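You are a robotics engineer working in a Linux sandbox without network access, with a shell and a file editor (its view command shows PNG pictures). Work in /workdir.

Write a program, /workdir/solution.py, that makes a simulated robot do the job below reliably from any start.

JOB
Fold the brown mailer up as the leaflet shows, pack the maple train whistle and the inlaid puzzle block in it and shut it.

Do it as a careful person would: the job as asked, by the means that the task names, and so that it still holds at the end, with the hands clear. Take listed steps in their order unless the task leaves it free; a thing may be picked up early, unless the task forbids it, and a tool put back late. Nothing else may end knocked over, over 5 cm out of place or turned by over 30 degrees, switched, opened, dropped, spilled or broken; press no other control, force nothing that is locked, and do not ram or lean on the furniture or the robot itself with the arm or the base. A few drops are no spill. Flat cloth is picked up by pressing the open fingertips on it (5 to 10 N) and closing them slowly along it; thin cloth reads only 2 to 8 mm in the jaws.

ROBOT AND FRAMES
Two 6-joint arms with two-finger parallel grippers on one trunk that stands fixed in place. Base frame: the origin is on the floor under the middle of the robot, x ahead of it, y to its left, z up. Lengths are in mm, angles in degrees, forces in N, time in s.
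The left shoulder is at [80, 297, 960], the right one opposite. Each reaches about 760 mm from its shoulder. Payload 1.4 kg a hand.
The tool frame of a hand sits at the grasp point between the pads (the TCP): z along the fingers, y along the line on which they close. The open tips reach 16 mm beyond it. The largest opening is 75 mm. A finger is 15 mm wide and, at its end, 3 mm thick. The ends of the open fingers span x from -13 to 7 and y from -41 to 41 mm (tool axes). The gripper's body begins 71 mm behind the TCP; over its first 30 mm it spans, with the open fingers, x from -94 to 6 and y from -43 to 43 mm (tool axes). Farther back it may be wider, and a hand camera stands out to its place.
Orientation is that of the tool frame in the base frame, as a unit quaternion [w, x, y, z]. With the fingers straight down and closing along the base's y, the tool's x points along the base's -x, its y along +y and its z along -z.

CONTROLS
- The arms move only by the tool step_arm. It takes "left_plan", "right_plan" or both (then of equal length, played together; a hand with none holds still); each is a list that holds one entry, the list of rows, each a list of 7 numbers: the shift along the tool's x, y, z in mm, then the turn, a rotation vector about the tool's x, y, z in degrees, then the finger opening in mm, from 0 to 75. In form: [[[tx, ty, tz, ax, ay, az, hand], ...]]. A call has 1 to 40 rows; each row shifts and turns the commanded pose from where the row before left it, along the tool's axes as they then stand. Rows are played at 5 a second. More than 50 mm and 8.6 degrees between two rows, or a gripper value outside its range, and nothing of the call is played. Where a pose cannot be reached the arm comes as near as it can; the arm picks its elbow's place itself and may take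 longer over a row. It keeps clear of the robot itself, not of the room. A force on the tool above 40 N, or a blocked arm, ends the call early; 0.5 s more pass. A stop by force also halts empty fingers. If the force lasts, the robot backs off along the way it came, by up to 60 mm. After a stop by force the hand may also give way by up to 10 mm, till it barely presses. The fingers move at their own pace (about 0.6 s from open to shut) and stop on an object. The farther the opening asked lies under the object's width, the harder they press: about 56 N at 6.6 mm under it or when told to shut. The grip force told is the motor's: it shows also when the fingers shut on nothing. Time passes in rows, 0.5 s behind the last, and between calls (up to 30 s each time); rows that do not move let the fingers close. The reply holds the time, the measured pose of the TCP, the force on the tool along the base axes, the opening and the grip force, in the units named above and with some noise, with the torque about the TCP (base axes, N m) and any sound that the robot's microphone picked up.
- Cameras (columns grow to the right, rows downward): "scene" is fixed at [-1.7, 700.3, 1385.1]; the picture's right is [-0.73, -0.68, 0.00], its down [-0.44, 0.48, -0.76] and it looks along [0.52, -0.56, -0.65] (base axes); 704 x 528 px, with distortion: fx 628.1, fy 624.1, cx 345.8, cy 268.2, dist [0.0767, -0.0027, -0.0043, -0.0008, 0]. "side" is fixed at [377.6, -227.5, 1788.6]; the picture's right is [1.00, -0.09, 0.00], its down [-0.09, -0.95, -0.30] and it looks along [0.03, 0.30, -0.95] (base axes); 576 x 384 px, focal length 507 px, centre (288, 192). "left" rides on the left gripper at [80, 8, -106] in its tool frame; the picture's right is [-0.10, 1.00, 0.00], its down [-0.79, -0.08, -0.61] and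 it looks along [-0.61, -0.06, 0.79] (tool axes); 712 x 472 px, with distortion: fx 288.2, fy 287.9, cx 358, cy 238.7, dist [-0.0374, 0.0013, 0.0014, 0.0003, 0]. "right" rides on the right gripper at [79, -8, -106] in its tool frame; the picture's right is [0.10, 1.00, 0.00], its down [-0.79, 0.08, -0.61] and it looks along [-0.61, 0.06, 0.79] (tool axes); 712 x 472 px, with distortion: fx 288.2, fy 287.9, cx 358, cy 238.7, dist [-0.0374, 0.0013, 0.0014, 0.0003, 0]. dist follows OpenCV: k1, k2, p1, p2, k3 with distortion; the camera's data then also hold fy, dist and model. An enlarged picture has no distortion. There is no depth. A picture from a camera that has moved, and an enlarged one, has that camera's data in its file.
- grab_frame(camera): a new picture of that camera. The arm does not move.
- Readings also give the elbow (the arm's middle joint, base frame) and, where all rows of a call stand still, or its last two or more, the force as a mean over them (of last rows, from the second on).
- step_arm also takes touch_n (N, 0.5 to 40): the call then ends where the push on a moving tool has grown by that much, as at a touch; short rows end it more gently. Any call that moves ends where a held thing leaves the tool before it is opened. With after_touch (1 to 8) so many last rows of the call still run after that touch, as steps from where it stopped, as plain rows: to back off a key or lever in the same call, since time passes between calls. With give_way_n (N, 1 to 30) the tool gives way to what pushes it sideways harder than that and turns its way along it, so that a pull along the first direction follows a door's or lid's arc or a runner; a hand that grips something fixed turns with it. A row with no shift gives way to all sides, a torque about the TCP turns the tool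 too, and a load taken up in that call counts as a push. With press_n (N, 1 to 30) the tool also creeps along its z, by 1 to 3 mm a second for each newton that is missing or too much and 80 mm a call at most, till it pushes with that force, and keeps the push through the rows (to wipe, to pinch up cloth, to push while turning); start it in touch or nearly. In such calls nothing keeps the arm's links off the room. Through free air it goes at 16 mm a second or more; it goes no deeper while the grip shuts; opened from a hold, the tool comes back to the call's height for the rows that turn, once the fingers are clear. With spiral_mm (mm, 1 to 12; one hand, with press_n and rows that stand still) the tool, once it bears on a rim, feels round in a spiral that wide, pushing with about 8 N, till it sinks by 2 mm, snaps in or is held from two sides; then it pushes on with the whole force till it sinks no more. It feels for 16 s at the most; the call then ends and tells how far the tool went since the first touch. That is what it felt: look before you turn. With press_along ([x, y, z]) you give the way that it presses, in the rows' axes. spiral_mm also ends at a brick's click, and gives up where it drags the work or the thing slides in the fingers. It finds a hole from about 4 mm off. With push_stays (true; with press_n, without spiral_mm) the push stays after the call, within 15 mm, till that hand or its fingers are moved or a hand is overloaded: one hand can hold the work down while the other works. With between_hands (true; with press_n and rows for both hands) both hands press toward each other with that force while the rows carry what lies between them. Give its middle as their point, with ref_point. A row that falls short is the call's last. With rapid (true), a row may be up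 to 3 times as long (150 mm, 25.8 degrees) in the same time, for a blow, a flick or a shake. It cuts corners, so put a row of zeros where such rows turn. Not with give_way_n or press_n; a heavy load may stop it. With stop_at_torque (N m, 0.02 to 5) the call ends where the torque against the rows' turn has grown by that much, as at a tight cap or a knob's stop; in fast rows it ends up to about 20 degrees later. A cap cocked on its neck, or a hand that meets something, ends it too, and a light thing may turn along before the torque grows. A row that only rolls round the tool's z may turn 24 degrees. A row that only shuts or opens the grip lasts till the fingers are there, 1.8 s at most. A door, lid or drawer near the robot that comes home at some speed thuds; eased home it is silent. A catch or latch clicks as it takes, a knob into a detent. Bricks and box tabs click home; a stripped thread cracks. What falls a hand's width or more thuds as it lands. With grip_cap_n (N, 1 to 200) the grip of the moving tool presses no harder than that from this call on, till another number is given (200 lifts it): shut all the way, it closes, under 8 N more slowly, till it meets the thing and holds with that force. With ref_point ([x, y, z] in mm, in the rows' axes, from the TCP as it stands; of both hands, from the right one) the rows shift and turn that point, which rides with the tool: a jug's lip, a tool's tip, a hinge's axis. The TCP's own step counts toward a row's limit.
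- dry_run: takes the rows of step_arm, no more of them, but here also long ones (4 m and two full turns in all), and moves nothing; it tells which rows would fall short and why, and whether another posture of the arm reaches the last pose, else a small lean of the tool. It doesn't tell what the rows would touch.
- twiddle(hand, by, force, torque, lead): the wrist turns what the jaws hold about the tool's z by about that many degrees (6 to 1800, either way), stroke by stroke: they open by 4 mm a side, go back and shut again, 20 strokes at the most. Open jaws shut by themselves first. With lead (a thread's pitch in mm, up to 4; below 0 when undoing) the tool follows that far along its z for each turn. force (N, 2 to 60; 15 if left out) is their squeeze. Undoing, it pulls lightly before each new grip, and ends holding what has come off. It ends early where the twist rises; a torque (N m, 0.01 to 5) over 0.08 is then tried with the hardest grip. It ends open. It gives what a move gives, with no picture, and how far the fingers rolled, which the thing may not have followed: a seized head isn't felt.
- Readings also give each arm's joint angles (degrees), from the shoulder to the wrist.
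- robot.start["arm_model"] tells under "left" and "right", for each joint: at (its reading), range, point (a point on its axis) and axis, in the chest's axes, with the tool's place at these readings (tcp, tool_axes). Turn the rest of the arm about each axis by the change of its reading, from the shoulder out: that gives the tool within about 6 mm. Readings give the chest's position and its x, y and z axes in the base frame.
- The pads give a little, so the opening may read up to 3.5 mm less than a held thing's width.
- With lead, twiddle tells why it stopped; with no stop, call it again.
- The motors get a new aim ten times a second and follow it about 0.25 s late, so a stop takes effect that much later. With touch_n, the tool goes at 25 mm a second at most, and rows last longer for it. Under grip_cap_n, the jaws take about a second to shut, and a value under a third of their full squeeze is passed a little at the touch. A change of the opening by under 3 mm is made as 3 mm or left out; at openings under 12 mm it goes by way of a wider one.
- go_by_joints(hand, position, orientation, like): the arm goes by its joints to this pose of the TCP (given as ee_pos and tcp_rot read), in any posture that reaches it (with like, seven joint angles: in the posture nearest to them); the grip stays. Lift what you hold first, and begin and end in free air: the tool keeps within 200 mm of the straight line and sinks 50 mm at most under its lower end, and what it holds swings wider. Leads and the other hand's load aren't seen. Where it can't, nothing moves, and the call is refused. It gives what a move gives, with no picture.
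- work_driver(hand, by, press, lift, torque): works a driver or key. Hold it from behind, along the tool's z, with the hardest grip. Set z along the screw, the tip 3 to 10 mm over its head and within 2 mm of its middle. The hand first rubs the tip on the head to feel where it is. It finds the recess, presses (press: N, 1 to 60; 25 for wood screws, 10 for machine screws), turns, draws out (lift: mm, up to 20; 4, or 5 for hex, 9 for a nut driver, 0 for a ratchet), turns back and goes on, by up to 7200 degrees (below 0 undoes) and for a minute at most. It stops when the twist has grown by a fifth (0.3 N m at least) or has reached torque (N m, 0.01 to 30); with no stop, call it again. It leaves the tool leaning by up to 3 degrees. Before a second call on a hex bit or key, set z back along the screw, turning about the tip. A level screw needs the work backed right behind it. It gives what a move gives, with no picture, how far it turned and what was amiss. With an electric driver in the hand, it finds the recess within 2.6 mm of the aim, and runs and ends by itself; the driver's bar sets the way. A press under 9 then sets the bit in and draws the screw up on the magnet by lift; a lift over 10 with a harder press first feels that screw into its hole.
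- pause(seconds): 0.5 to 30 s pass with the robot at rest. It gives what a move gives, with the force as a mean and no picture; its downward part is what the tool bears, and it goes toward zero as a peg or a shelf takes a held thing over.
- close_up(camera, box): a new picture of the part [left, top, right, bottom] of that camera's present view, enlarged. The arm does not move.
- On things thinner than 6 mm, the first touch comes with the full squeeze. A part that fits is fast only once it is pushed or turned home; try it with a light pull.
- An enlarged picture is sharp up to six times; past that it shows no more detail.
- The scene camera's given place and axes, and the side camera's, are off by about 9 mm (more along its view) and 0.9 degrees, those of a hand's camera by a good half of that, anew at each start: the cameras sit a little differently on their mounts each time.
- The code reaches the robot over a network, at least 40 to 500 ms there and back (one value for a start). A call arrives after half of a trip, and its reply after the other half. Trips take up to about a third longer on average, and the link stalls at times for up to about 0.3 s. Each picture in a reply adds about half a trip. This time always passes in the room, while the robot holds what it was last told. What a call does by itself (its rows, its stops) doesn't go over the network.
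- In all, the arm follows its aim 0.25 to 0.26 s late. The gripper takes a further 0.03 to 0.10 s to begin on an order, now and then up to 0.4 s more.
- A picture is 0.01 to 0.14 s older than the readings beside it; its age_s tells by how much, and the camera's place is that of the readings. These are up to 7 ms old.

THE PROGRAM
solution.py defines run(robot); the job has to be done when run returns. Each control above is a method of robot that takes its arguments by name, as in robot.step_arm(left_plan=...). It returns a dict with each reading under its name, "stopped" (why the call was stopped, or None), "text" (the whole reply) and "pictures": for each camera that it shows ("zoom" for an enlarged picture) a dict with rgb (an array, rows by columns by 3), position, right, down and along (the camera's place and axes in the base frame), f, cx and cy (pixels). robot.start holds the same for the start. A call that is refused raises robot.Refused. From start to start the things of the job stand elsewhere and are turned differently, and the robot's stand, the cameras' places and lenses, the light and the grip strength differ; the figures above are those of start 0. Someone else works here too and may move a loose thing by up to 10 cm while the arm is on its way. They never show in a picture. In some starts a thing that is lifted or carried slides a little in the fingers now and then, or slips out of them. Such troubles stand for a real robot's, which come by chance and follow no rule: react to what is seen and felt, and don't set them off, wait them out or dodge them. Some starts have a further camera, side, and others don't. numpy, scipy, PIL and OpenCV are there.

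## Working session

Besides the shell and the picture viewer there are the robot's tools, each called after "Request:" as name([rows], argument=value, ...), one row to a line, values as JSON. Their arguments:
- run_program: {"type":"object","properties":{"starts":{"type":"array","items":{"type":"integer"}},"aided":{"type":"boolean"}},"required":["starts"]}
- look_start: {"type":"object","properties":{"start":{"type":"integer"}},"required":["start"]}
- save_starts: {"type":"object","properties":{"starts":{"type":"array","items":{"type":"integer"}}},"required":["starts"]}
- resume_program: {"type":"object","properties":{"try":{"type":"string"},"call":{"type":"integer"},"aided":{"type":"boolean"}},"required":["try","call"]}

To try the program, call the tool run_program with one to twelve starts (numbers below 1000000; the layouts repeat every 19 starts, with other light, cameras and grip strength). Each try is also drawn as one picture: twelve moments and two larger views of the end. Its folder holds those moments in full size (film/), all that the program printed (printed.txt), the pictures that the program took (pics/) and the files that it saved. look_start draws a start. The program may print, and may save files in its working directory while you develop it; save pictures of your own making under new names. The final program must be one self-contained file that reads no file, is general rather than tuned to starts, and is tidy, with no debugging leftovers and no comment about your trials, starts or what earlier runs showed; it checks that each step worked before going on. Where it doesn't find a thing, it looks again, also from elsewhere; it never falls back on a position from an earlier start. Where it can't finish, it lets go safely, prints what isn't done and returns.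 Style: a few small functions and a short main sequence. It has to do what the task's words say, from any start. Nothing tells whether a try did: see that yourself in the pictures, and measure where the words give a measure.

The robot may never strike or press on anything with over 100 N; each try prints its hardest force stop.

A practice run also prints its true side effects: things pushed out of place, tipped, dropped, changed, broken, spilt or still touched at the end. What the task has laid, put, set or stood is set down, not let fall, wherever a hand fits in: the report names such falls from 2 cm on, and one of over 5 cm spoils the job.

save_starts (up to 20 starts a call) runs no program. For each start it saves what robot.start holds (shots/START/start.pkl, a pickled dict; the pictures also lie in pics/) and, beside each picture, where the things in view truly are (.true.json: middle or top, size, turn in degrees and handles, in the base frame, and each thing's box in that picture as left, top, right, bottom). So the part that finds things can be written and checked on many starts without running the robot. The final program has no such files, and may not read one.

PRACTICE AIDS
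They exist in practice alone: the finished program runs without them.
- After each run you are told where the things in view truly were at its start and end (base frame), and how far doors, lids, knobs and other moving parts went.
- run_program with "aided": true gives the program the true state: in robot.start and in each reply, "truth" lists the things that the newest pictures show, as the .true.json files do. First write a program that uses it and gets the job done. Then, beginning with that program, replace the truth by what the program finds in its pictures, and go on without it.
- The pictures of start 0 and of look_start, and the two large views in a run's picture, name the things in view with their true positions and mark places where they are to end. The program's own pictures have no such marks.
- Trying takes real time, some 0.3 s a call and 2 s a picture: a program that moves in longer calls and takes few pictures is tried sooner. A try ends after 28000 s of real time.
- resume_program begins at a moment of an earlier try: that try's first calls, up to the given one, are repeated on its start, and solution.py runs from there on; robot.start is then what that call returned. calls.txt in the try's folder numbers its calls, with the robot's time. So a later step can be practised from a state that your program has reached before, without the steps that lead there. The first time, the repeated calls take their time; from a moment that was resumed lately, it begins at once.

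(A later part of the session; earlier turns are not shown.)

```bash
cd /workdir; cat dev/lib.py dev/model.py dev/mont.py dev/last.sh dev/t7.py; cat solution.py
```

```text
import numpy as np, cv2, os, pickle, json, re
from geo import *
from model import *
np.set_printoptions(precision=1,suppress=True,linewidth=170)
HANDS=('left','right')
import builtins
def print(*a,**k):
    with open('log.txt','a') as f: builtins.print(*a,file=f)
def say(*a): print(*a); builtins.print(*a)
def reachable(h,M):
    q=ik(h,M)
    if q is None: return None
    qc=np.clip(q,LO+1,HI-1)
    return M if np.allclose(q,qc) else links(h,qc)[2]

class Bot:
    def __init__(s,robot,state=None):
        s.robot=robot; s.r=robot.start; s.n=0
        s.cmd={h:s.meas(h) for h in HANDS}; s.grip={h:75. for h in HANDS}
        s.truth={}; s.note(s.r); s.mem={}
        if state:
            tr,n=state
            st=pickle.load(open(f'/workdir/runs/{tr}/state.pkl','rb'))[n]
            s.cmd,s.grip,s.mem,s.n=st['cmd'],st['grip'],st['mem'],n
            s.truth={**st['truth'],**s.truth}; s.r=st['r']
        s.hist={}
    def note(s,r):
        for t in r.get('truth',[]) or []: s.truth[t['name'].replace('brown mailer ','')]=t
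    def save(s):
        import copy
        s.hist[s.n]=copy.deepcopy(dict(cmd=s.cmd,grip=s.grip,mem=s.mem,truth=s.truth,r={k:v for k,v in s.r.items() if k not in('pictures','truth')}))
        pickle.dump(s.hist,open('state.pkl','wb'))
    def call(s,name,**k):
        s.n+=1
        r=getattr(s.robot,name)(**k); s.note(r)
        if 'left_ee_pos' in r: s.r=r
        if name not in('grab_frame','close_up'):
            for l in r['text'].split('\n'):
                if not re.match(r'(time|left_|right_|chest|(left|right) joints allow)',l): print('   >>',s.n,l[:300])
        return r
    def meas(s,h): return T(s.r[h+'_ee_pos'],quatR(s.r[h+'_tcp_rot']))
    def force(s,h): return A(s.r.get(h+'_mean force',s.r[h+'_contact_force']))
    def pic(s,cam,box=None):
        r=s.call('grab_frame',camera=cam) if box is None else s.call('close_up',camera=cam,box=[int(b) for b in box])
        s.save()
        return r['pictures'][cam if box is None else 'zoom']
    def move(s,left=None,right=None,step=30,turn=8,hold=0,**kw):
        """each: list of (pose or None, grip or None) waypoints, equal length"""
        W={h:w for h,w in (('left',left),('right',right)) if w is not None}
        W={h:(w if isinstance(w,list) else [w]) for h,w in W.items()}
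        W={h:[(x if isinstance(x,tuple) else (x,None)) for x in w] for h,w in W.items()}
        N=max(len(w) for w in W.values())
        cur={h:s.cmd[h] for h in W}; g={h:s.grip[h] for h in W}; seq={h:[] for h in W}
        for i in range(N):
            tg={}; n=1
            for h in W:
                M,gg=W[h][min(i,len(W[h])-1)]
                M=cur[h] if M is None else M; gg=g[h] if gg is None else gg
                rv=Rot.from_matrix(cur[h][:3,:3].T@M[:3,:3]).as_rotvec()
                n=max(n,int(np.ceil(np.linalg.norm(M[:3,3]-cur[h][:3,3])/step-1e-6)),int(np.ceil(np.degrees(np.linalg.norm(rv))/turn-1e-6)))
                tg[h]=(M,gg,rv)
            for h,(M,gg,rv) in tg.items():
                for k in range(1,n+1):
                    a=k/n
                    seq[h].append((T(cur[h][:3,3]*(1-a)+M[:3,3]*a,cur[h][:3,:3]@Rot.from_rotvec(rv*a).as_matrix()),g[h]*(1-a)+gg*a))
                cur[h]=M; g[h]=gg
        for h in W: seq[h]+= [seq[h][-1]]*hold
        for h in W:
            ms=[margin(h,M) for M,_ in seq[h]]
            if min(ms)<0: print('!! reach',h,round(min(ms)),int(np.argmin(ms)),len(ms),ik(h,seq[h][int(np.argmin(ms))][0]))
            seq[h]=[(M if ik(h,M) is None else reachable(h,M),g_) for M,g_ in seq[h]]
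        L=len(seq[list(W)[0]])
        gs=[]
        for i in list(range(0,L,3))+[L-1]:
            x={h:(seq[h][i] if h in W else (s.meas(h),s.grip[h])) for h in HANDS}
            gs.append((round(arm_gap(*x['left'],*x['right'])),round(min(body_gap(h,x[h][0]) for h in W))))
        gs=A(gs).min(0)
        if gs[0]<10 or gs[1]<3: print('!! gap arms/body',s.n+1,gs)
        for i in range(0,L,40):
            plans={}
            for h in W:
                rows=[]; c=s.cmd[h]
                for M,gg in seq[h][i:i+40]:
                    D=inv(c)@M
                    rows.append([float(x) for x in (*D[:3,3],*Rot.from_matrix(D[:3,:3]).as_rotvec(degrees=True),gg)]); c=M
                plans[h+'_plan']=[rows]; s.cmd[h]=c; s.grip[h]=gg
            r=s.call('step_arm',**plans,**kw)
            if r['stopped'] or 'out of reach' in r['text']:
                say('STOPPED',s.n,r['stopped'])
                for h in W: s.cmd[h]=s.meas(h)
                break
        s.save()
        return r
    def err(s,h):
        m=s.meas(h); return m[:3,3]-s.cmd[h][:3,3], Rot.from_matrix(m[:3,:3]@s.cmd[h][:3,:3].T).as_rotvec(degrees=True)
    def show(s,tag='',hands=HANDS):
        print(f'[{s.n}] {tag}',*[f"{h[0]}: p{s.meas(h)[:3,3]} e{s.err(h)[0]} r{s.err(h)[1]} F{s.force(h)} w{s.r[h+'_gripper_width']}" for h in hands])
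    def angles(s):
        ab={'front wall':'F','back wall':'B','left outer wall':'LO','left wall top':'LT','left inner wall':'LI','right outer wall':'RO','right wall top':'RT','right inner wall':'RI','left front ear':'Lf','left back ear':'Lb','right front ear':'Rf','right back ear':'Rb','lid':'lid','tuck flap':'tuck','left lid wing':'LW','right lid wing':'RW'}
        m=s.truth.get('brown mailer',{})
        return ' '.join(f"{ab.get(k,k)}={t['now']:.0f}" for k,t in sorted(s.truth.items(),key=lambda x:list(ab).index(x[0]) if x[0] in ab else 99) if 'now' in t and abs(t['now'])>0.6)+f" | {m.get('centre')} {m.get('yaw')} t{m.get('tilt')}"
def proj(p,P):
    P=np.atleast_2d(P)-p['position']; z=P@p['along']; x=P@p['right']/z; y=P@p['down']/z
    if 'dist' in p:
        k1,k2,p1,p2,k3=p['dist']; r2=x*x+y*y; g=1+r2*(k1+r2*(k2+r2*k3))
        x,y=x*g+2*p1*x*y+p2*(r2+2*x*x),y*g+p1*(r2+2*y*y)+2*p2*x*y
    return np.column_stack([p['cx']+p['f']*x,p['cy']+p.get('fy',p['f'])*y])
def zoom(b,cam,P,rad):
    p=b.mem['cams'][cam]; c=proj(p,P)[0]; r=rad*p['f']/((A(P)-p['position'])@p['along']); H,W=p['shape']
    box=[max(0,c[0]-r*4/3),max(0,c[1]-r),min(W,c[0]+r*4/3),min(H,c[1]+r)]
    return b.pic(cam,box)
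def init_cams(b):
    b.mem['cams']={c:{**{k:v for k,v in p.items() if k!='rgb'},'shape':p['rgb'].shape[:2]} for c,p in b.robot.start['pictures'].items() if c in('scene','side')}
def boxframe(b):
    m=b.truth['brown mailer']; c=A(m['centre'],float); c[2]=740
    return T(c,rot([0,0,1],m['yaw']+90))
def tip(P,R,off=(2,0,16)):
    """TCP pose that puts the tool point `off` at P"""
    return T(A(P,float)-R@A(off,float),R)
def dirv(az,pitch): return A([np.cos(np.radians(az))*np.cos(np.radians(pitch)),np.sin(np.radians(az))*np.cos(np.radians(pitch)),-np.sin(np.radians(pitch))])
def ori(az,pitch,roll=0):
    """fingers point toward azimuth az, pitch below level; roll 0: camera below/behind"""
    return rot([0,0,1],az)@rot([0,1,0],pitch-90)@np.diag([-1.,1,-1])@rot([0,0,1],roll)
def servo(b,n=3,tol=1.5,**tg):
    for i in range(n):
        w={}
        for h,M in tg.items():
            m=b.meas(h); e=M[:3,3]-m[:3,3]; Re=M[:3,:3]@m[:3,:3].T
            if np.linalg.norm(e)>tol or Rot.from_matrix(Re).magnitude()>0.02: w[h]=T(b.cmd[h][:3,3]+e,Re@b.cmd[h][:3,:3])
        if not w: break
        b.move(**w,hold=1)
def shifted(M,d): return T(M[:3,3]+d,M[:3,:3])
def lower(R,g):
    """tool point at the tip of the lower finger"""
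    return A([2,-np.sign(R[2,1])*(g/2+1),16])
def cs(a): return A([np.cos(np.radians(a)),np.sin(np.radians(a))])

def press(h,M,F,off=(2,0,16)): return pushing(h,M,F,tf(M,off))
ABBR={'front wall':'F','back wall':'B','left outer wall':'LO','left wall top':'LT','left inner wall':'LI','right outer wall':'RO','right wall top':'RT','right inner wall':'RI','left front ear':'Lf','left back ear':'Lb','right front ear':'Rf','right back ear':'Rb','lid':'lid','tuck flap':'tuck','left lid wing':'LW','right lid wing':'RW'}
def true_angles(b): return {ABBR[k]:t['now'] for k,t in b.truth.items() if k in ABBR}

def jway(b,h,M,n=6,lift=0):
    q0,q1=ik(h,b.cmd[h]),ik(h,M)
    return [shifted(links(h,q0+(q1-q0)*t)[2],[0,0,lift*np.sin(np.pi*t)]) for t in np.linspace(0,1,n+1)[1:]]
def parked(h): return links(h,A([-45,-15,110,70,90,0.]))[2]
from geo import *
import cv2
from scipy.spatial import ConvexHull, cKDTree
from scipy.spatial.distance import cdist
def mir(p): return [(x,-y) for x,y in p][::-1]
def sym(p): return p+mir(p)
EAR=[(62,95),(116,95),(114,125.5),(100,150.3),(66,150.3),(62,147)]
PAN={'base':(None,None,None,sym([(59,98.2),(-59,98.2)])),
 'F':('base',(-59,0),(0,1),sym([(-59,95.7),(-118.3,95.7)])),
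 'B':('base',(59,0),(0,-1),sym([(118.5,95.7),(59,95.7)])),
 'lid':('B',(118.3,0),(0,-1),sym([(233.7,88),(118.5,88)])),
 'tuck':('lid',(233.7,0),(0,-1),sym([(286.5,60),(284,71),(276,80),(264,82.7),(233.7,82.7)]))}
for s,k in ((1,'L'),(-1,'R')):
    m=(lambda p:p) if s>0 else mir
    PAN[k+'O']=('base',(0,98.2*s),(s,0),m([(60.6,98.2),(60.6,157.5),(-60.6,157.5),(-60.6,98.2)]))
    PAN[k+'T']=(k+'O',(0,157.3*s),(s,0),m([(56.6,157.3),(56.6,164),(-56.6,164),(-56.6,157.3)]))
    PAN[k+'I']=(k+'T',(0,164*s),(s,0),m([(56.3,164),(53.6,222),(-53.6,222),(-56.3,164)]))
    PAN[k+'f']=('F',(0,95*s),(s,0),m([(-x,y) for x,y in EAR][::-1]))
    PAN[k+'b']=('B',(0,95*s),(s,0),m(EAR))
    PAN[k+'W']=('lid',(0,87.7*s),(s,0),m([(121.5,88),(227,88),(209.5,137.5),(170.5,137.5),(154,129.5),(141,121),(132,113),(126,105),(122.3,96)]))
def frames(ang,B=np.eye(4)):
    out={}
    for k,(par,p,ax,_) in PAN.items():
        if par is None: out[k]=B; continue
        R=rot([*ax,0],ang.get(k,0)); c=A([*p,1.5]); out[k]=out[par]@T(c-R@c,R)
    return out
def hull_points(V,step):
    H=ConvexHull(V); pts=[]
    for t in H.simplices:
        a,b,c=V[t]; n=max(1,int(np.ceil(max(np.linalg.norm(a-b),np.linalg.norm(a-c),np.linalg.norm(b-c))/step)))
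        i,j=np.meshgrid(np.arange(n+1),np.arange(n+1)); ok=i+j<=n
        pts.append(a+np.outer(i[ok]/n,b-a)+np.outer(j[ok]/n,c-a))
    pts=np.vstack(pts); _,u=np.unique(np.round(pts/(step*.7)),axis=0,return_index=True)
    return np.vstack([pts[u],V])
def boxV(x,y,z): return A([(a,b,c) for a in x for b in y for c in z],float)
SEC=[(16,-4,2.3,0),(0,-18,4.5,0),(-13,-30,7,0),(-40,-58,18,1.5),(-52,-90,23,2.5),(-60,-94,26,3),(-71,-94,26,3)]
FINGER=[np.vstack([boxV((x,8),(yi,yo),(z,)) for z,x,yo,yi in SEC[i:i+2]]) for i in range(len(SEC)-1)]
ring=lambda r,z:A([(-44+r*np.cos(a),r*np.sin(a),z) for a in np.arange(12)*np.pi/6])
BODY={'plate':boxV((-94,6),(-43,43),(-71,-92)),'motor':np.vstack([ring(30,-92),ring(30,-195)]),'plug':boxV((-94,-72),(-16,16),(-92,-111)),
      'stalk':boxV((-15,80),(-12,12),(-118,-129)),'cam':boxV((-12,12),(-12,12),(-12,12))@rot([0,1,0],-37.5).T+[87,0,-118]}
FP=np.vstack([hull_points(V,3 if i<3 else 5) for i,V in enumerate(FINGER)]); BP={k:hull_points(V*A([1,1.6 if k=='cam' else 1,1]),8) for k,V in BODY.items()}
def gripper_parts(g): return {'f+':FP+[0,g/2,0],'f-':(FP+[0,g/2,0])*[1,-1,1],**BP}
def spheres(hand,q):
    P,ax,M=links(hand,q); O,S,E,Pp,W,_=P; n=ax[1]; ya=ax[4]*SIDE[hand]
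    fo=unit(Pp-E); a=rot(n,13.77)@fo; K=Pp-245*a
    out=[]
    for u,v,r in ((S,E,40),(E,K,42),(K,Pp,35),(Pp-20*n,Pp+20*n,36),(W+25*ya,W+50*ya,36),(Pp,W+50*ya,30)):
        for t in np.linspace(0,1,int(np.linalg.norm(u-v)/20)+2): out.append([*(u+(v-u)*t),r])
    return A(out)
def robot_cloud(hand,M,g,coarse=True):
    pts=np.vstack(list(gripper_parts(g).values()))
    if coarse: pts=pts[::5]
    q=ik(hand,M); S=spheres(hand,q) if q is not None else np.zeros((0,4))
    return tf(M,pts),S
def arm_gap(Ml,gl,Mr,gr):
    (pl,sl),(pr,sr)=robot_cloud('left',Ml,gl),robot_cloud('right',Mr,gr)
    d=cKDTree(pl).query(pr)[0].min()
    for p,s in ((pl,sr),(pr,sl)):
        if len(s): d=min(d,(cdist(p,s[:,:3])-s[:,3]).min())
    if len(sl) and len(sr): d=min(d,(cdist(sl[:,:3],sr[:,:3])-sl[:,3:]-sr[:,3]).min())
    return d
def body_gap(hand,M):
    p,s=robot_cloud(hand,M,75); s=s[-14:]
    f=lambda p:np.where((p[:,0]<160)&(p[:,2]<868),np.maximum(p[:,0]-160,p[:,2]-868),np.hypot(np.maximum(p[:,0]-160,0),np.maximum(p[:,2]-868,0)))
    return min(f(p).min(),(f(s)-s[:,3]).min() if len(s) else 999)
def panel_dist(k,Fk,pts):
    """signed distance of points to panel k"""
    L=tf(inv(Fk),pts); V=A(PAN[k][3],float); E=np.roll(V,-1,0)-V; N=np.column_stack([E[:,1],-E[:,0]]); N/=np.linalg.norm(N,axis=1)[:,None]
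    if ((V.mean(0)-V[0])@N[0])>0: N=-N
    d2=((L[:,None,:2]-V)*N).sum(2).max(1); dz=np.abs(L[:,2]-1.5)-1.5
    return np.where((d2<0)&(dz<0),np.maximum(d2,dz),np.hypot(np.maximum(d2,0),np.maximum(dz,0)))
def box_gaps(M,g,ang,B=np.eye(4),hand=None,lim=12):
    Fs=frames(ang,B); out={}
    for part,pts in gripper_parts(g).items():
        W=tf(M,pts)
        for k in PAN:
            d=panel_dist(k,Fs[k],W); i=d.argmin()
            if d[i]<lim and d[i]<out.get(k,(99,))[0]: out[k]=(round(float(d[i]),1),part,pts[i].round().astype(int).tolist())
        z=tf(inv(B),W)[:,2].min()
        if z<lim and z<out.get('table',(99,))[0]: out['table']=(round(float(z),1),part)
    if hand and ik(hand,M) is not None:
        S=spheres(hand,ik(hand,M))
        for k in PAN:
            d=(panel_dist(k,Fs[k],S[:,:3])-S[:,3]).min()
            if d<lim: out[k+'/arm']=round(float(d))
    return out
def draw(ang,B,hands,eye,size=460,span=520,centre=(20,0,60)):
    """orthographic z-buffer-free sketch; hands: {hand:(M,g)}"""
    v=-unit(eye); r=unit(np.cross(v,[0,0,1.] if abs(v[2])<.99 else [1,0,0])); d=np.cross(v,r); Rb=B[:3,:3]; v,r,d=Rb@v,Rb@r,Rb@d; c=tf(B,centre)
    P=[];C=[]
    for k,Fk in frames(ang,B).items():
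        V=A(PAN[k][3],float); lo,hi=V.min(0),V.max(0); G=np.stack(np.meshgrid(np.arange(lo[0],hi[0],.7),np.arange(lo[1],hi[1],.7)),-1).reshape(-1,2); G=np.column_stack([G,np.full(len(G),1.5)])
        E=np.roll(V,-1,0)-V; N=np.column_stack([E[:,1],-E[:,0]]); N/=np.linalg.norm(N,axis=1)[:,None]
        if ((V.mean(0)-V[0])@N[0])>0: N=-N
        e=((G[:,None,:2]-V)*N).sum(2).max(1); G=G[e<0]; e=e[e<0]
        sh=.55+.45*abs(Fk[:3,2]@unit([.3,.5,.8])); P.append(tf(Fk,G)); C.append(np.where(e[:,None]>-1.5,A([30,50,70]),A([120,175,215])*sh))
    for h,(M,g) in hands.items():
        col=A([200,110,60] if h=='left' else [70,70,210]); global DENSE
        if 'DENSE' not in globals(): DENSE=(np.vstack([hull_points(V,.9) for V in FINGER]),np.vstack([hull_points(V,1) for V in BODY.values()]))
        pts=np.vstack([DENSE[0]+[0,g/2,0],(DENSE[0]+[0,g/2,0])*[1,-1,1],DENSE[1]]); W=tf(M,pts); P.append(W); C.append(col*np.clip(.75-((W-M[:3,3])@v)[:,None]/250+.12*np.sin(pts[:,2:]/3),.25,1.2))
        q=ik(h,M)
        if q is not None:
            u=np.random.default_rng(0).normal(size=(1500,3)); u/=np.linalg.norm(u,axis=1)[:,None]
            for s in spheres(h,q)[-22:]: P.append(s[:3]+u*s[3]); C.append(np.tile(col*.8,(len(u),1)))
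    P=np.vstack(P)-c; C=np.vstack(C); o=np.argsort(-(P@v)); P=P[o]; C=C[o]
    x=(P@r*size/span+size/2).astype(int); y=(P@d*size/span+size/2).astype(int); ok=(x>=0)&(y>=0)&(x<size)&(y<size)
    im=np.full((size,size,3),235,np.uint8); im[y[ok],x[ok]]=np.clip(C[ok],0,255); return im
#!/usr/bin/env python3
"""mont.py [run] [-c cols] [-w width] [-n numbers,..] : montage of the pictures a run took"""
import sys,glob,cv2,numpy as np,argparse,os
ap=argparse.ArgumentParser(); ap.add_argument('run',nargs='?'); ap.add_argument('-c',type=int,default=3); ap.add_argument('-w',type=int,default=528); ap.add_argument('-r',default=None); ap.add_argument('-g',default='pics/*.png'); ap.add_argument('-o',default='m'); ap.add_argument('--gamma',type=float,default=1)
a=ap.parse_args()
run=sorted(glob.glob('/workdir/runs/*'),key=os.path.getmtime)[-1] if not a.run else glob.glob(f'/workdir/runs/{a.run}*')[0]
fs=[f for f in sorted(glob.glob(run+'/'+a.g)) if not os.path.basename(f).startswith('000_')]
if a.r: fs=eval('fs['+a.r+']') if ':' in a.r else [fs[int(i)] for i in a.r.split(',')]
H=a.w*3//4; ims=[]
for f in fs:
    im=cv2.imread(f); k=min(a.w/im.shape[1],H/im.shape[0]); im=cv2.resize(im,None,fx=k,fy=k,interpolation=cv2.INTER_AREA)
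    if a.gamma!=1: im=(255*(im/255.)**a.gamma).astype(np.uint8)
    c=np.zeros((H,a.w,3),np.uint8); c[:im.shape[0],:im.shape[1]]=im[:H,:a.w]; cv2.putText(c,os.path.basename(f)[:-4],(4,16),0,0.55,(0,0,255),2); ims.append(c)
while len(ims)%a.c: ims.append(np.zeros_like(ims[0]))
cv2.imwrite(f'/workdir/my/{a.o}.png',np.vstack([np.hstack(ims[i:i+a.c]) for i in range(0,len(ims),a.c)])); print(run,len(fs))
d=$(ls -dt /workdir/runs/${2}* | head -1); echo $d; cut -c1-${1:-200} $d/log.txt
from core import *
import pickle,time,types
import geo
np.set_printoptions(precision=1,suppress=True,linewidth=190)
print(len(SAMPLE_PANEL),(SAMPLE_CREASE=='').sum())
q=vec(10,40,80,30,70,33)
for s in HAND: print(abs(linkage(s,q)[2]-geo.links(HAND[s],q)[2]).max(),solve_joints(s,linkage(s,q)[2]))
for run in ('018_start15','019_start1','019_start9'):
    B,data=pickle.load(open(f'/workdir/runs/{run}/cal.pkl','rb')); b=Belief()
    b.reset('place',[B[0,3]+12,B[1,3]-10,np.degrees(np.arctan2(B[1,0],B[0,0]))+1],[15,15,2]); t0=time.time(); o=[]
    for c,p,r,cmd in data[4:]:
        arm=Arm(1 if c=='left' else -1,b,r); pic=Picture(c,p,arm); ol,ok=b.refine(pic); o.append(f'{ok.mean():.2f}')
    print(*o); print(b['left'],b['right'],b['place'],B[:2,3],b.doubt('place'),(time.time()-t0)/28,sep='\n')
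import sys; sys.path.insert(0,'/workdir/dev')
from lib import *
def run(robot):
    b=Bot(robot); init_cams(b); B=boxframe(b); rng=np.random.default_rng(1); data=[]
    park={h:parked(h) for h in HANDS}
    pts=np.vstack([tf(B,np.c_[A(PAN[k][3]),np.zeros(len(PAN[k][3]))]) for k in PAN])
    b.move(**{h:jway(b,h,park[h]) for h in HANDS})
    for c in b.mem['cams']: data.append((c,b.pic(c),None,None)); data.append((c,zoom(b,c,tf(B,[70,0,0]),260),None,None))
    for h in HANDS:
        s=SIDE[h]; poses=[]
        while len(poses)<14:
            R=ori(rng.uniform(-100,40)*s,rng.uniform(55,105),rng.choice([0,0,rng.uniform(-90,90)]))
            M=tip(tf(B,[rng.uniform(-80,120),s*rng.uniform(-40,200),rng.uniform(40,220)]),R)
            if margin(h,M)<12 or body_gap(h,M)<30: continue
            c=robot_cloud(h,M,75)[0]
            if c[:,2].min()<785 or tf(inv(B),c)[:,0].max()>230: continue
            L=tf(inv(M),pts)-[80,0,-106]; z=L@[-.61,0,.79]; u=L[:,1]/z; v=L@[-.79,0,-.61]/z
            if ((z>0)&(abs(u)<1.2)&(v>-.8)&((v<0)|(abs(u)>.5)&(v<.6))).mean()<.45: continue
            poses.append(M)
        poses.sort(key=lambda M:ik(h,M)[5])
        for M in poses:
            way=jway(b,h,M,lift=50)
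            b.move(**{h:way},step=45,hold=2)
            data.append((h,b.pic(h),{k:v for k,v in b.r.items() if k not in('pictures','truth')},(b.cmd[h],way[-2])))
        b.move(**{h:jway(b,h,park[h],lift=50)},step=45)
    pickle.dump((B,data),open('cal.pkl','wb'))
```

View /workdir/start0/pics/000_scene.png

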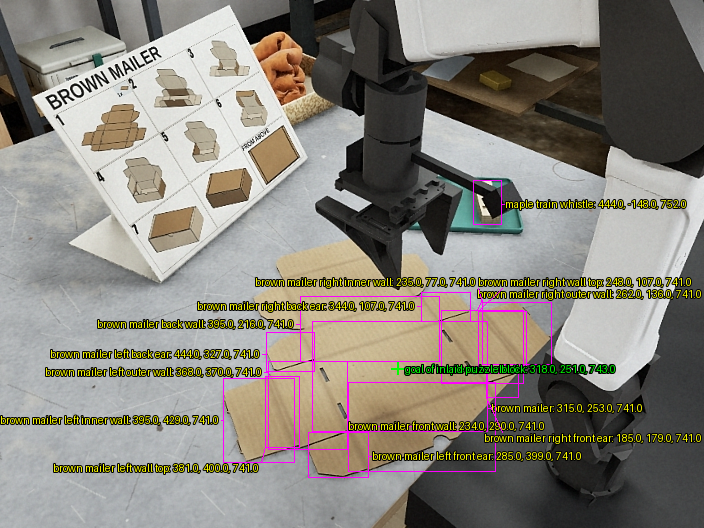

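```bash
cd /workdir; ls my shots/15 shots/15/pics; cat shots/15/pics/*scene.true.json; ls runs/018_start15 runs/018_start15/*
```

```text
my:
blank.png
fits.pkl
leaf.png
m.png
rect.png
scenes_0.png
scenes_12.png
scenes_18.png
scenes_6.png

shots/15:
pics
start.pkl

shots/15/pics:
000_left.json
000_left.png
000_left.true.json
000_right.json
000_right.png
000_right.true.json
000_scene.json
000_scene.png
000_scene.true.json
000_side.json
000_side.png
000_side.true.json
{"time_s": 0.0, "things": [{"name": "brown mailer", "centre": [418.0, 30.0, 741.0], "size": [196.0, 118.0, 3.0], "yaw": -86.0, "tilt": 0, "foot_top_z": [740.0, 743.0], "box": [283, 223, 351, 276]}, {"name": "maple train whistle", "centre": [463.0, -294.0, 752.0], "size": [110.0, 32.0, 17.0], "yaw": 124.0, "tilt": 0, "foot_top_z": [744.0, 761.0], "box": [427, 352, 491, 388]}, {"name": "brown mailer inside", "top": [422.0, 31.0, 743.0], "size": [152.0, 91.0], "yaw": -86.0}, {"name": "inlaid puzzle block", "centre": [389.0, -339.0, 752.0], "size": [75.0, 48.0, 17.0], "yaw": 117.0, "tilt": 0, "foot_top_z": [744.0, 761.0], "box": [419, 390, 469, 433]}, {"name": "order tray", "centre": [425.0, -318.0, 746.0], "size": [160.0, 200.0, 12.0], "yaw": 121.0, "tilt": 0, "foot_top_z": [740.0, 752.0], "box": [391, 337, 508, 458]}, {"name": "brown mailer right inner wall", "centre": [431.0, -162.0, 741.0], "handles": [[433.0, -183.0, 741.0]], "moves": "turns", "axis": [-1.0, -0.07, 0.0], "pivot": [429.0, -133.0, 741.0], "now": 0.0, "shut_open": [90.0, 0.0], "box": [368, 320, 430, 357]}, {"name": "brown mailer right front ear", "centre": [339.0, -96.0, 741.0], "handles": [[345.0, -117.0, 741.0]], "moves": "turns", "axis": [-1.0, -0.07, 0.0], "pivot": [336.0, -70.0, 741.0], "now": -0.0, "shut_open": [90.0, 0.0], "box": [326,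 316, 359, 346]}, {"name": "brown mailer right wall top", "centre": [429.0, -130.0, 741.0], "moves": "turns", "axis": [-1.0, -0.07, 0.0], "pivot": [429.0, -126.0, 741.0], "now": 0.0, "shut_open": [90.0, 0.0], "box": [366, 326, 378, 337]}, {"name": "brown mailer left inner wall", "centre": [405.0, 223.0, 741.0], "handles": [[403.0, 244.0, 741.0]], "moves": "turns", "axis": [1.0, 0.07, 0.0], "pivot": [407.0, 194.0, 741.0], "now": 0.0, "shut_open": [90.0, 0.0], "box": [250, 191, 306, 232]}, {"name": "brown mailer right outer wall", "centre": [427.0, -97.0, 741.0], "moves": "turns", "axis": [-1.0, -0.07, 0.0], "pivot": [425.0, -68.0, 741.0], "now": -0.0, "shut_open": [90.0, 0.0], "box": [344, 309, 377, 337]}, {"name": "brown mailer left wall top", "centre": [407.0, 191.0, 741.0], "moves": "turns", "axis": [1.0, 0.07, 0.0], "pivot": [407.0, 187.0, 741.0], "now": 0.0, "shut_open": [90.0, 0.0], "box": [265, 205, 309, 234]}, {"name": "brown mailer left front ear", "centre": [323.0, 145.0, 741.0], "handles": [[325.0, 166.0, 741.0]], "moves": "turns", "axis": [1.0, 0.07, 0.0], "pivot": [322.0, 119.0, 741.0], "now": -0.0, "shut_open": [90.0, 0.0], "box": [252, 239, 283, 268]}, {"name": "brown mailer left outer wall", "centre": [409.0, 158.0, 741.0], "moves": "turns", "axis": [1.0, 0.07, 0.0], "pivot": [411.0, 128.0, 741.0], "now": -0.0, "shut_open": [90.0, 0.0], "box": [265, 206, 327, 253]}, {"name": "brown mailer right back ear", "centre": [513.0, -84.0, 741.0], "handles": [[511.0, -105.0, 741.0]], "moves": "turns", "axis": [-1.0, -0.07, 0.0], "pivot": [514.0, -58.0, 741.0], "now": 0.0, "shut_open": [90.0, 0.0]}, {"name": "brown mailer front wall", "centre": [330.0, 24.0, 741.0], "moves": "turns", "axis": [-0.07, 1.0, 0.0], "pivot": [359.0, 26.0, 741.0], "now": 0.0, "shut_open": [90.0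, 0.0], "box": [261, 254, 306, 290]}, {"name": "brown mailer left back ear", "centre": [497.0, 157.0, 741.0], "handles": [[491.0, 178.0, 741.0]], "moves": "turns", "axis": [1.0, 0.07, 0.0], "pivot": [501.0, 131.0, 741.0], "now": 0.0, "shut_open": [90.0, 0.0], "box": [314, 199, 348, 223]}]}runs/018_start15/cal.pkl
runs/018_start15/calls.txt
runs/018_start15/film.png
runs/018_start15/printed.txt
runs/018_start15/solution.py
runs/018_start15/state.pkl

runs/018_start15:
cal.pkl
calls.txt
film
film.png
pics
printed.txt
solution.py
state.pkl

runs/018_start15/film:
00_0s.png
01_9s.png
02_15s.png
03_25s.png
04_37s.png
05_43s.png
06_54s.png
07_59s.png
08_70s.png
09_81s.png
10_87s.png
11_95s.png

runs/018_start15/pics:
000_left.json
000_left.png
000_right.json
000_right.png
000_scene.json
000_scene.png
000_side.json
000_side.png
002_scene.json
002_scene.png
003_zoom.json
003_zoom.png
004_side.json
004_side.png
005_zoom.json
005_zoom.png
008_left.json
008_left.png
010_left.json
010_left.png
013_left.json
013_left.png
015_left.json
015_left.png
018_left.json
018_left.png
020_left.json
020_left.png
023_left.json
023_left.png
025_left.json
025_left.png
028_left.json
028_left.png
030_left.json
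030_left.png
033_left.json
033_left.png
035_left.json
035_left.png
038_left.json
038_left.png
040_left.json
040_left.png
044_right.json
044_right.png
047_right.json
047_right.png
050_right.json
050_right.png
052_right.json
052_right.png
055_right.json
055_right.png
057_right.json
057_right.png
060_right.json
060_right.png
062_right.json
062_right.png
065_right.json
065_right.png
067_right.json
067_right.png
070_right.json
070_right.png
072_right.json
072_right.png
075_right.json
075_right.png
077_right.json
077_right.png
```

View /workdir/my/leaf.png

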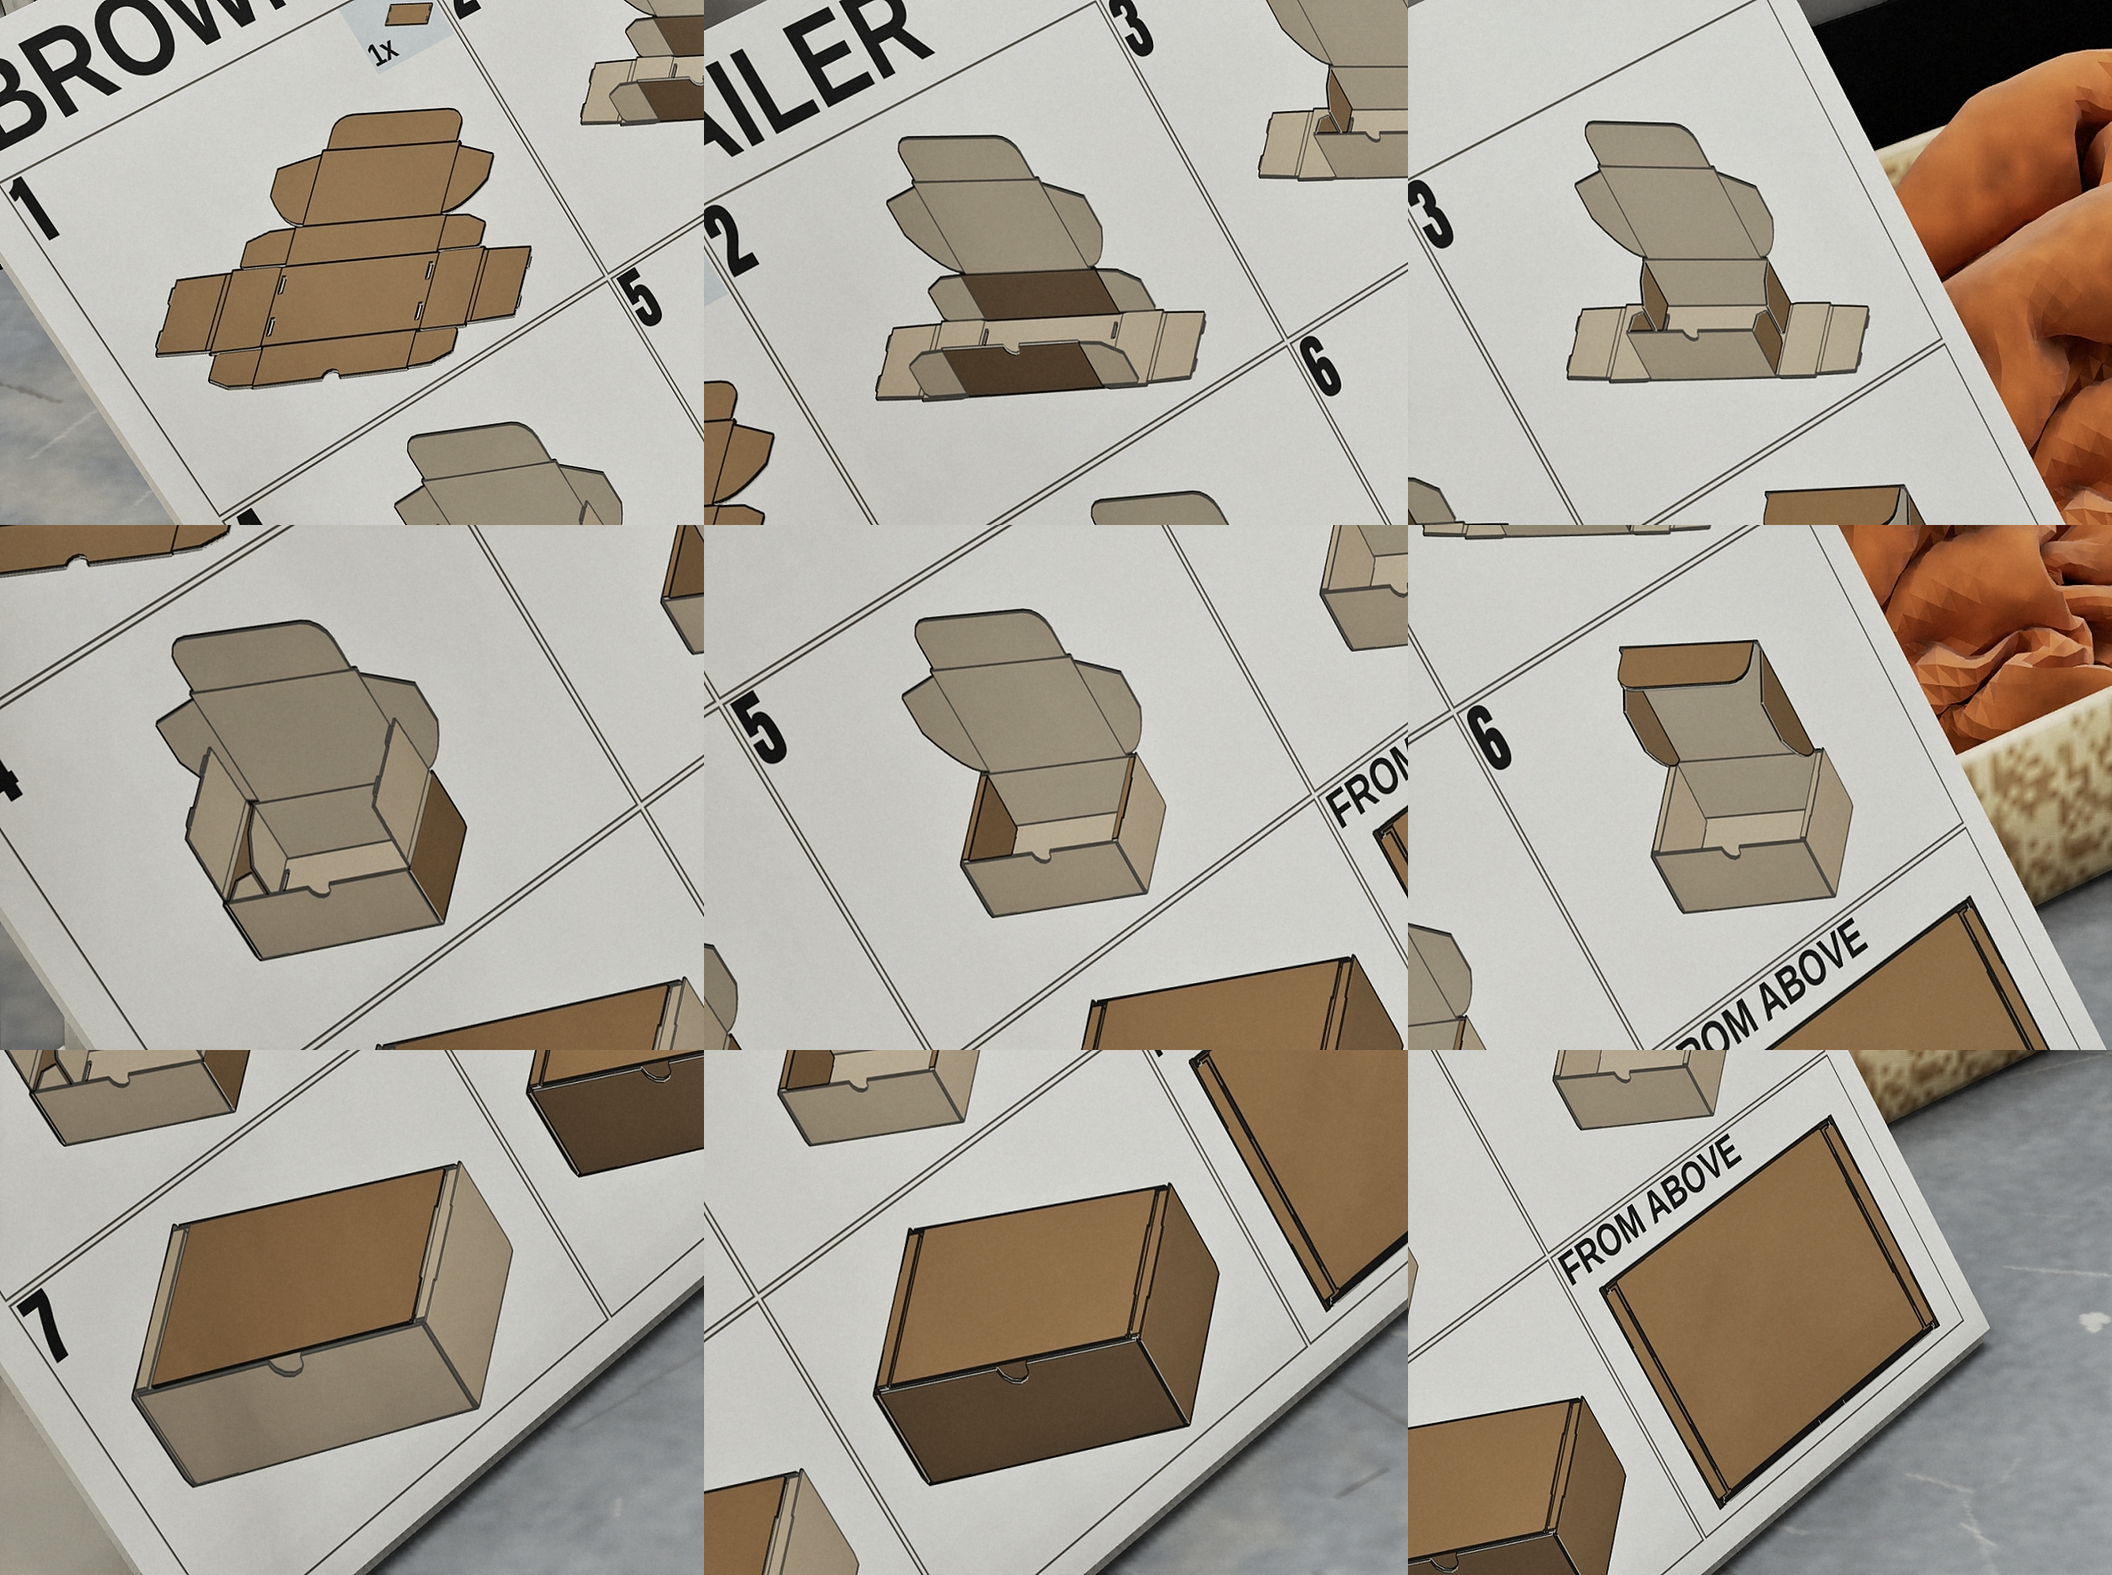

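View /workdir/my/blank.png

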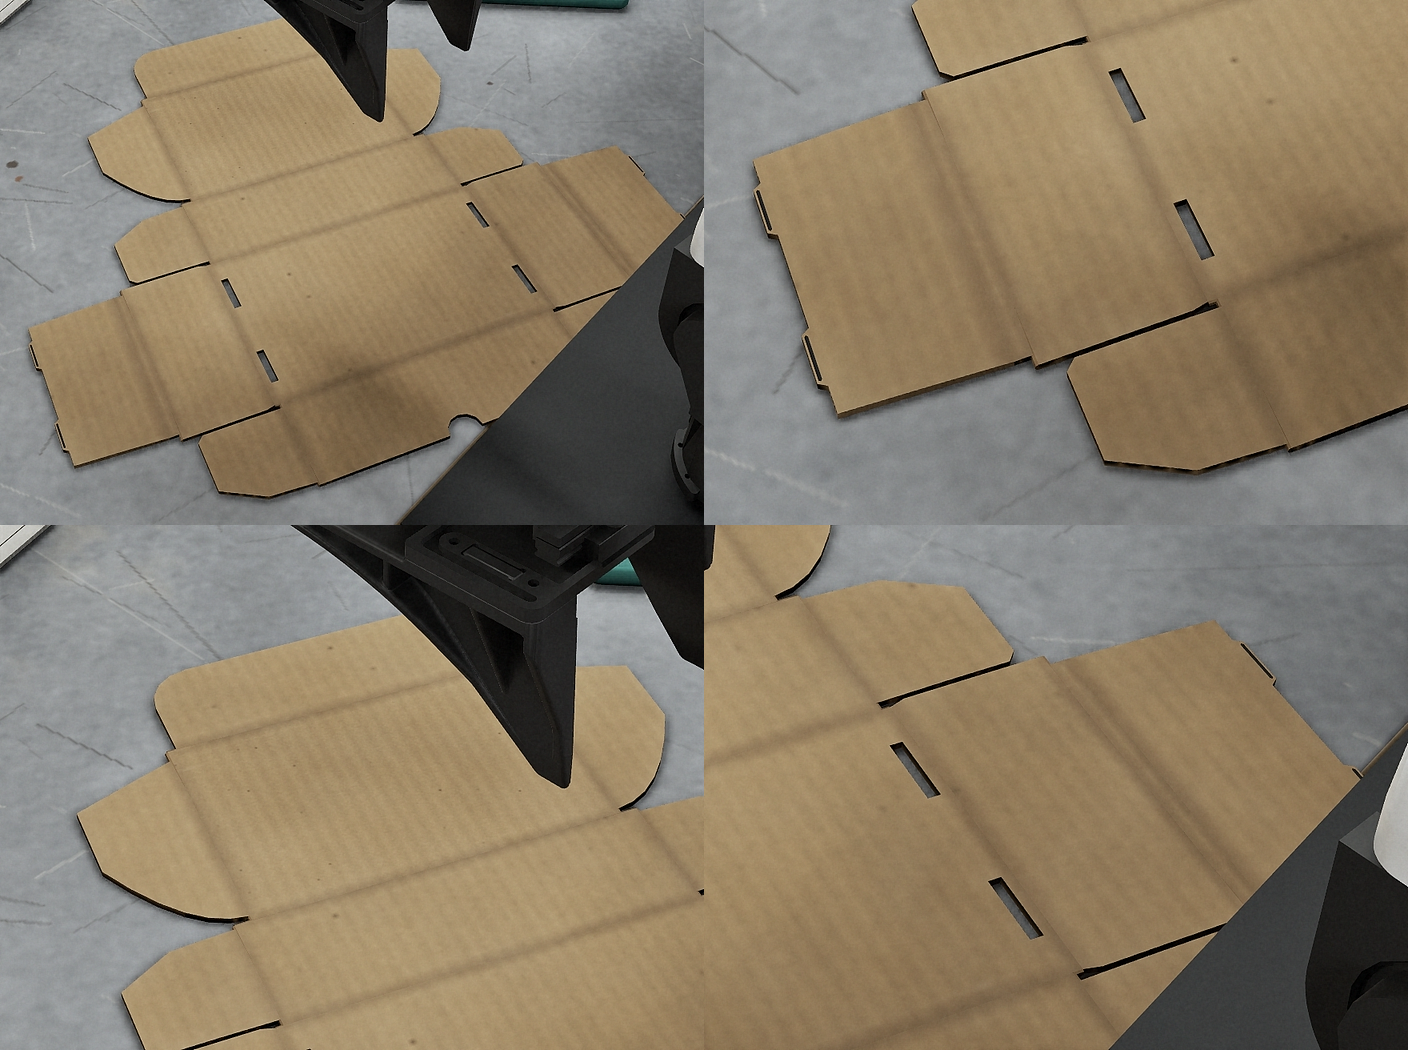

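```bash
cd /workdir/dev; cat geo.py | head -80; cat ../runs/016_start15/solution.py; head -30 ../runs/016_start15/calls.txt | cut -c1-150; sed -n 1,60p ../runs/016_start15/log.txt | cut -c1-220
```

```text
import numpy as np
from scipy.spatial.transform import Rotation as Rot, Slerp
A=np.array
def unit(v):
    v=np.asarray(v,float); return v/np.linalg.norm(v)
def rot(axis,deg): return Rot.from_rotvec(unit(axis)*np.radians(deg)).as_matrix()
def quatR(q): return Rot.from_quat([q[1],q[2],q[3],q[0]]).as_matrix()
def Rquat(R):
    q=Rot.from_matrix(R).as_quat(); return [q[3],q[0],q[1],q[2]]
def T(p,R=None):
    M=np.eye(4); M[:3,3]=p
    if R is not None: M[:3,:3]=R
    return M
def inv(M): return np.linalg.inv(M)
def tf(M,p): return np.asarray(p,float)@M[:3,:3].T+M[:3,3]
def frame(z,x=None,y=None):
    z=unit(z)
    if x is not None:
        y=unit(np.cross(z,x)); x=np.cross(y,z)
    else:
        x=unit(np.cross(y,z)); y=np.cross(z,x)
    return np.column_stack([x,y,z])
def fk(model,q,chest=(0,0,960)):
    M=np.eye(4)
    for i in range(7):
        if i==2: continue
        R=rot(model['axis'][i],q[i]-model['at'][i]); p=A(model['point'][i])
        M=M@T(p-R@p,R)
    return T(chest)@M@T(model['tcp'],A(model['tool_axes']).T)
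SIDE={'left':1,'right':-1}
LO=A([-148,-88,2,-88,2,-118.]); HI=A([173,118,175,88,178,118.])
def ik(hand,M):
    """joint angles (6) and margin; None if out of reach"""
    s=SIDE[hand]; R=M[:3,:3]; W=tf(M,[-44,0,-166.3])-[60,300*s,960]
    az=np.arctan2(W[1],W[0]); f=A([np.cos(az),np.sin(az),0]); n=A([-f[1],f[0],0]); z=R[:,2]
    yaw=np.degrees(np.arcsin(np.clip(z@n,-1,1))); a3=np.arctan2(z@f,z[2])%(2*np.pi)
    if a3>1.75*np.pi: a3-=2*np.pi
    r=W@f-20-74*np.sin(a3); h=W[2]-74*np.cos(a3); d=np.hypot(r,h)
    c=(d*d-264**2-252.2**2)/(2*264*252.2)
    if c>1: return None
    e=np.arccos(max(c,-1)); a1=np.arctan2(r,h)-np.arctan2(252.2*np.sin(e),264+252.2*np.cos(e))
    q2=np.degrees(a1); q4=np.degrees(e)+13.77; q5=np.degrees(a3)-q2-q4
    x0=f*np.cos(a3)-A([0,0,1])*np.sin(a3)
    roll=np.degrees(np.arctan2(np.cross(x0,R[:,0])@z,x0@R[:,0]))
    return A([-s*np.degrees(az),q2,q4,q5,90+s*yaw,-s*roll])
def margin(hand,M):
    q=ik(hand,M)
    if q is None: return -99
    return min((q-LO).min(),(HI-q).min(),q[2]-13.77-10)
UP=A([0,0,1.])
def links(hand,q):
    """points and axes of the six joints, and the tool's pose"""
    s=SIDE[hand]; az=np.radians(-s*q[0]); f=A([np.cos(az),np.sin(az),0]); n=np.cross(UP,f)
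    d=lambda a: f*np.sin(np.radians(a))+UP*np.cos(np.radians(a))
    O=A([60,300*s,960.]); S=O+20*f; E=S+264*d(q[1]); a2=q[1]+q[2]; P=E+60*d(a2-90)+245*d(a2); a3=a2+q[3]; W=P+74*d(a3)
    yaw=np.radians(s*(q[4]-90)); z=d(a3)*np.cos(yaw)+n*np.sin(yaw)
    R=frame(z,x=d(a3+90))@rot(UP,-s*q[5])
    return A([O,S,E,P,W,W]),A([-s*UP,n,n,n,s*d(a3-90),-s*z]),T(W-R@[-44,0,-166.3],R)
KP=A([80,80,80,12,12,12.])
def pushing(hand,M,F,at):
    """command under which the tool rests at M and exerts force F at the point `at`"""
    q=ik(hand,M)
    if q is None: return M
    P,ax,_=links(hand,q); tau=np.cross(ax,(A(at)-P)/1000)@A(F,float)
    return links(hand,q+np.degrees(tau/KP))[2]
import sys; sys.path.insert(0,'/workdir/dev')
from lib import *
import time
def run(robot):
    b=Bot(robot); init_cams(b); B=boxframe(b)
    Mh=B@tip([35,-60,4],ori(80,55,0),(8,0,16))
    Rs=ori(-90,65,0); off=(8,0,16); S=lambda x,z,y=55:B@tip([x,y,z],Rs,off)
    def st(tag): print(b.n,tag,tf(inv(B)@b.meas('left'),off),b.force('left'),b.angles())
    b.move(right=(shifted(Mh,[0,-20,100]),50),left=(S(-130,100),0))
    b.move(right=shifted(Mh,[0,0,15]),left=S(-130,15),hold=2); b.show('hover')
    b.move(right=press('right',Mh,[0,0,-14],off),left=press('left',S(-130,0),[0,0,-3],off),step=8,hold=2); b.show('down'); st('down')
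    print(tf(inv(B)@b.meas('right'),off),ik('right',b.cmd['right'])-ik('right',b.meas('right')),ik('right',b.cmd['right'])-ik('right',Mh))
    b.move(left=press('left',S(-121,0),[7,0,-2],off),step=5,hold=1); st('in')
    arc=lambda a,r:(-59-r*cs(a)[0],1.5+r*cs(a)[1])
    for a in (10,25,40,55,70):
        c=cs(a); x,z=arc(a,59); b.move(left=press('left',S(x-2,z),[6*c[0]+3*c[1],0,-6*c[1]+3*c[0]],off),step=5,hold=1); st(a)
    b.pic('left')
    b.move(left=S(-135,50),hold=2); st('out')
    b.move(left=[S(-135,12),S(-110,15)],hold=1,step=10); st('low')
    def fold(amax):
        for a in list(range(50,amax,20))+[amax]:
            x,z=arc(a,45); b.move(left=S(x,z),step=6,hold=1); st(a)
    fold(160)
    b.pic('left')
    for t in (30,30,60,120,None):
        b.move(left=[S(*arc(a,45)) for a in (130,100,70,40)],hold=2,step=10); st('out')
        if t is None: break
        b.move(left=[S(*arc(a,45)) for a in (70,100,130,160)],hold=2,step=10); st('in')
        t0=time.time()
        for i in range(t//30): b.call('pause',seconds=30)
        st(f'held {t} {time.time()-t0:.0f}')
1 3.1 s step_arm
2 4.8 s step_arm
3 8.2 s step_arm
4 11.7 s step_arm
5 13.7 s step_arm
6 15.2 s step_arm
7 16.8 s step_arm
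8 18.1 s step_arm
9 19.5 s step_arm
10 19.7 s grab_frame
11 21.6 s step_arm
12 23.9 s step_arm
13 26.1 s step_arm
14 27.6 s step_arm
15 29.2 s step_arm
16 30.8 s step_arm
17 32.4 s step_arm
18 33.9 s step_arm
19 35.4 s step_arm
20 35.6 s grab_frame
21 39.3 s step_arm
22 42.9 s step_arm
23 73.6 s pause
24 77.2 s step_arm
25 80.8 s step_arm
26 111.5 s pause
27 115.1 s step_arm
28 118.7 s step_arm
29 149.4 s pause
30 180.1 s pausesed: can't read ../runs/016_start15/log.txt: No such file or directory
```

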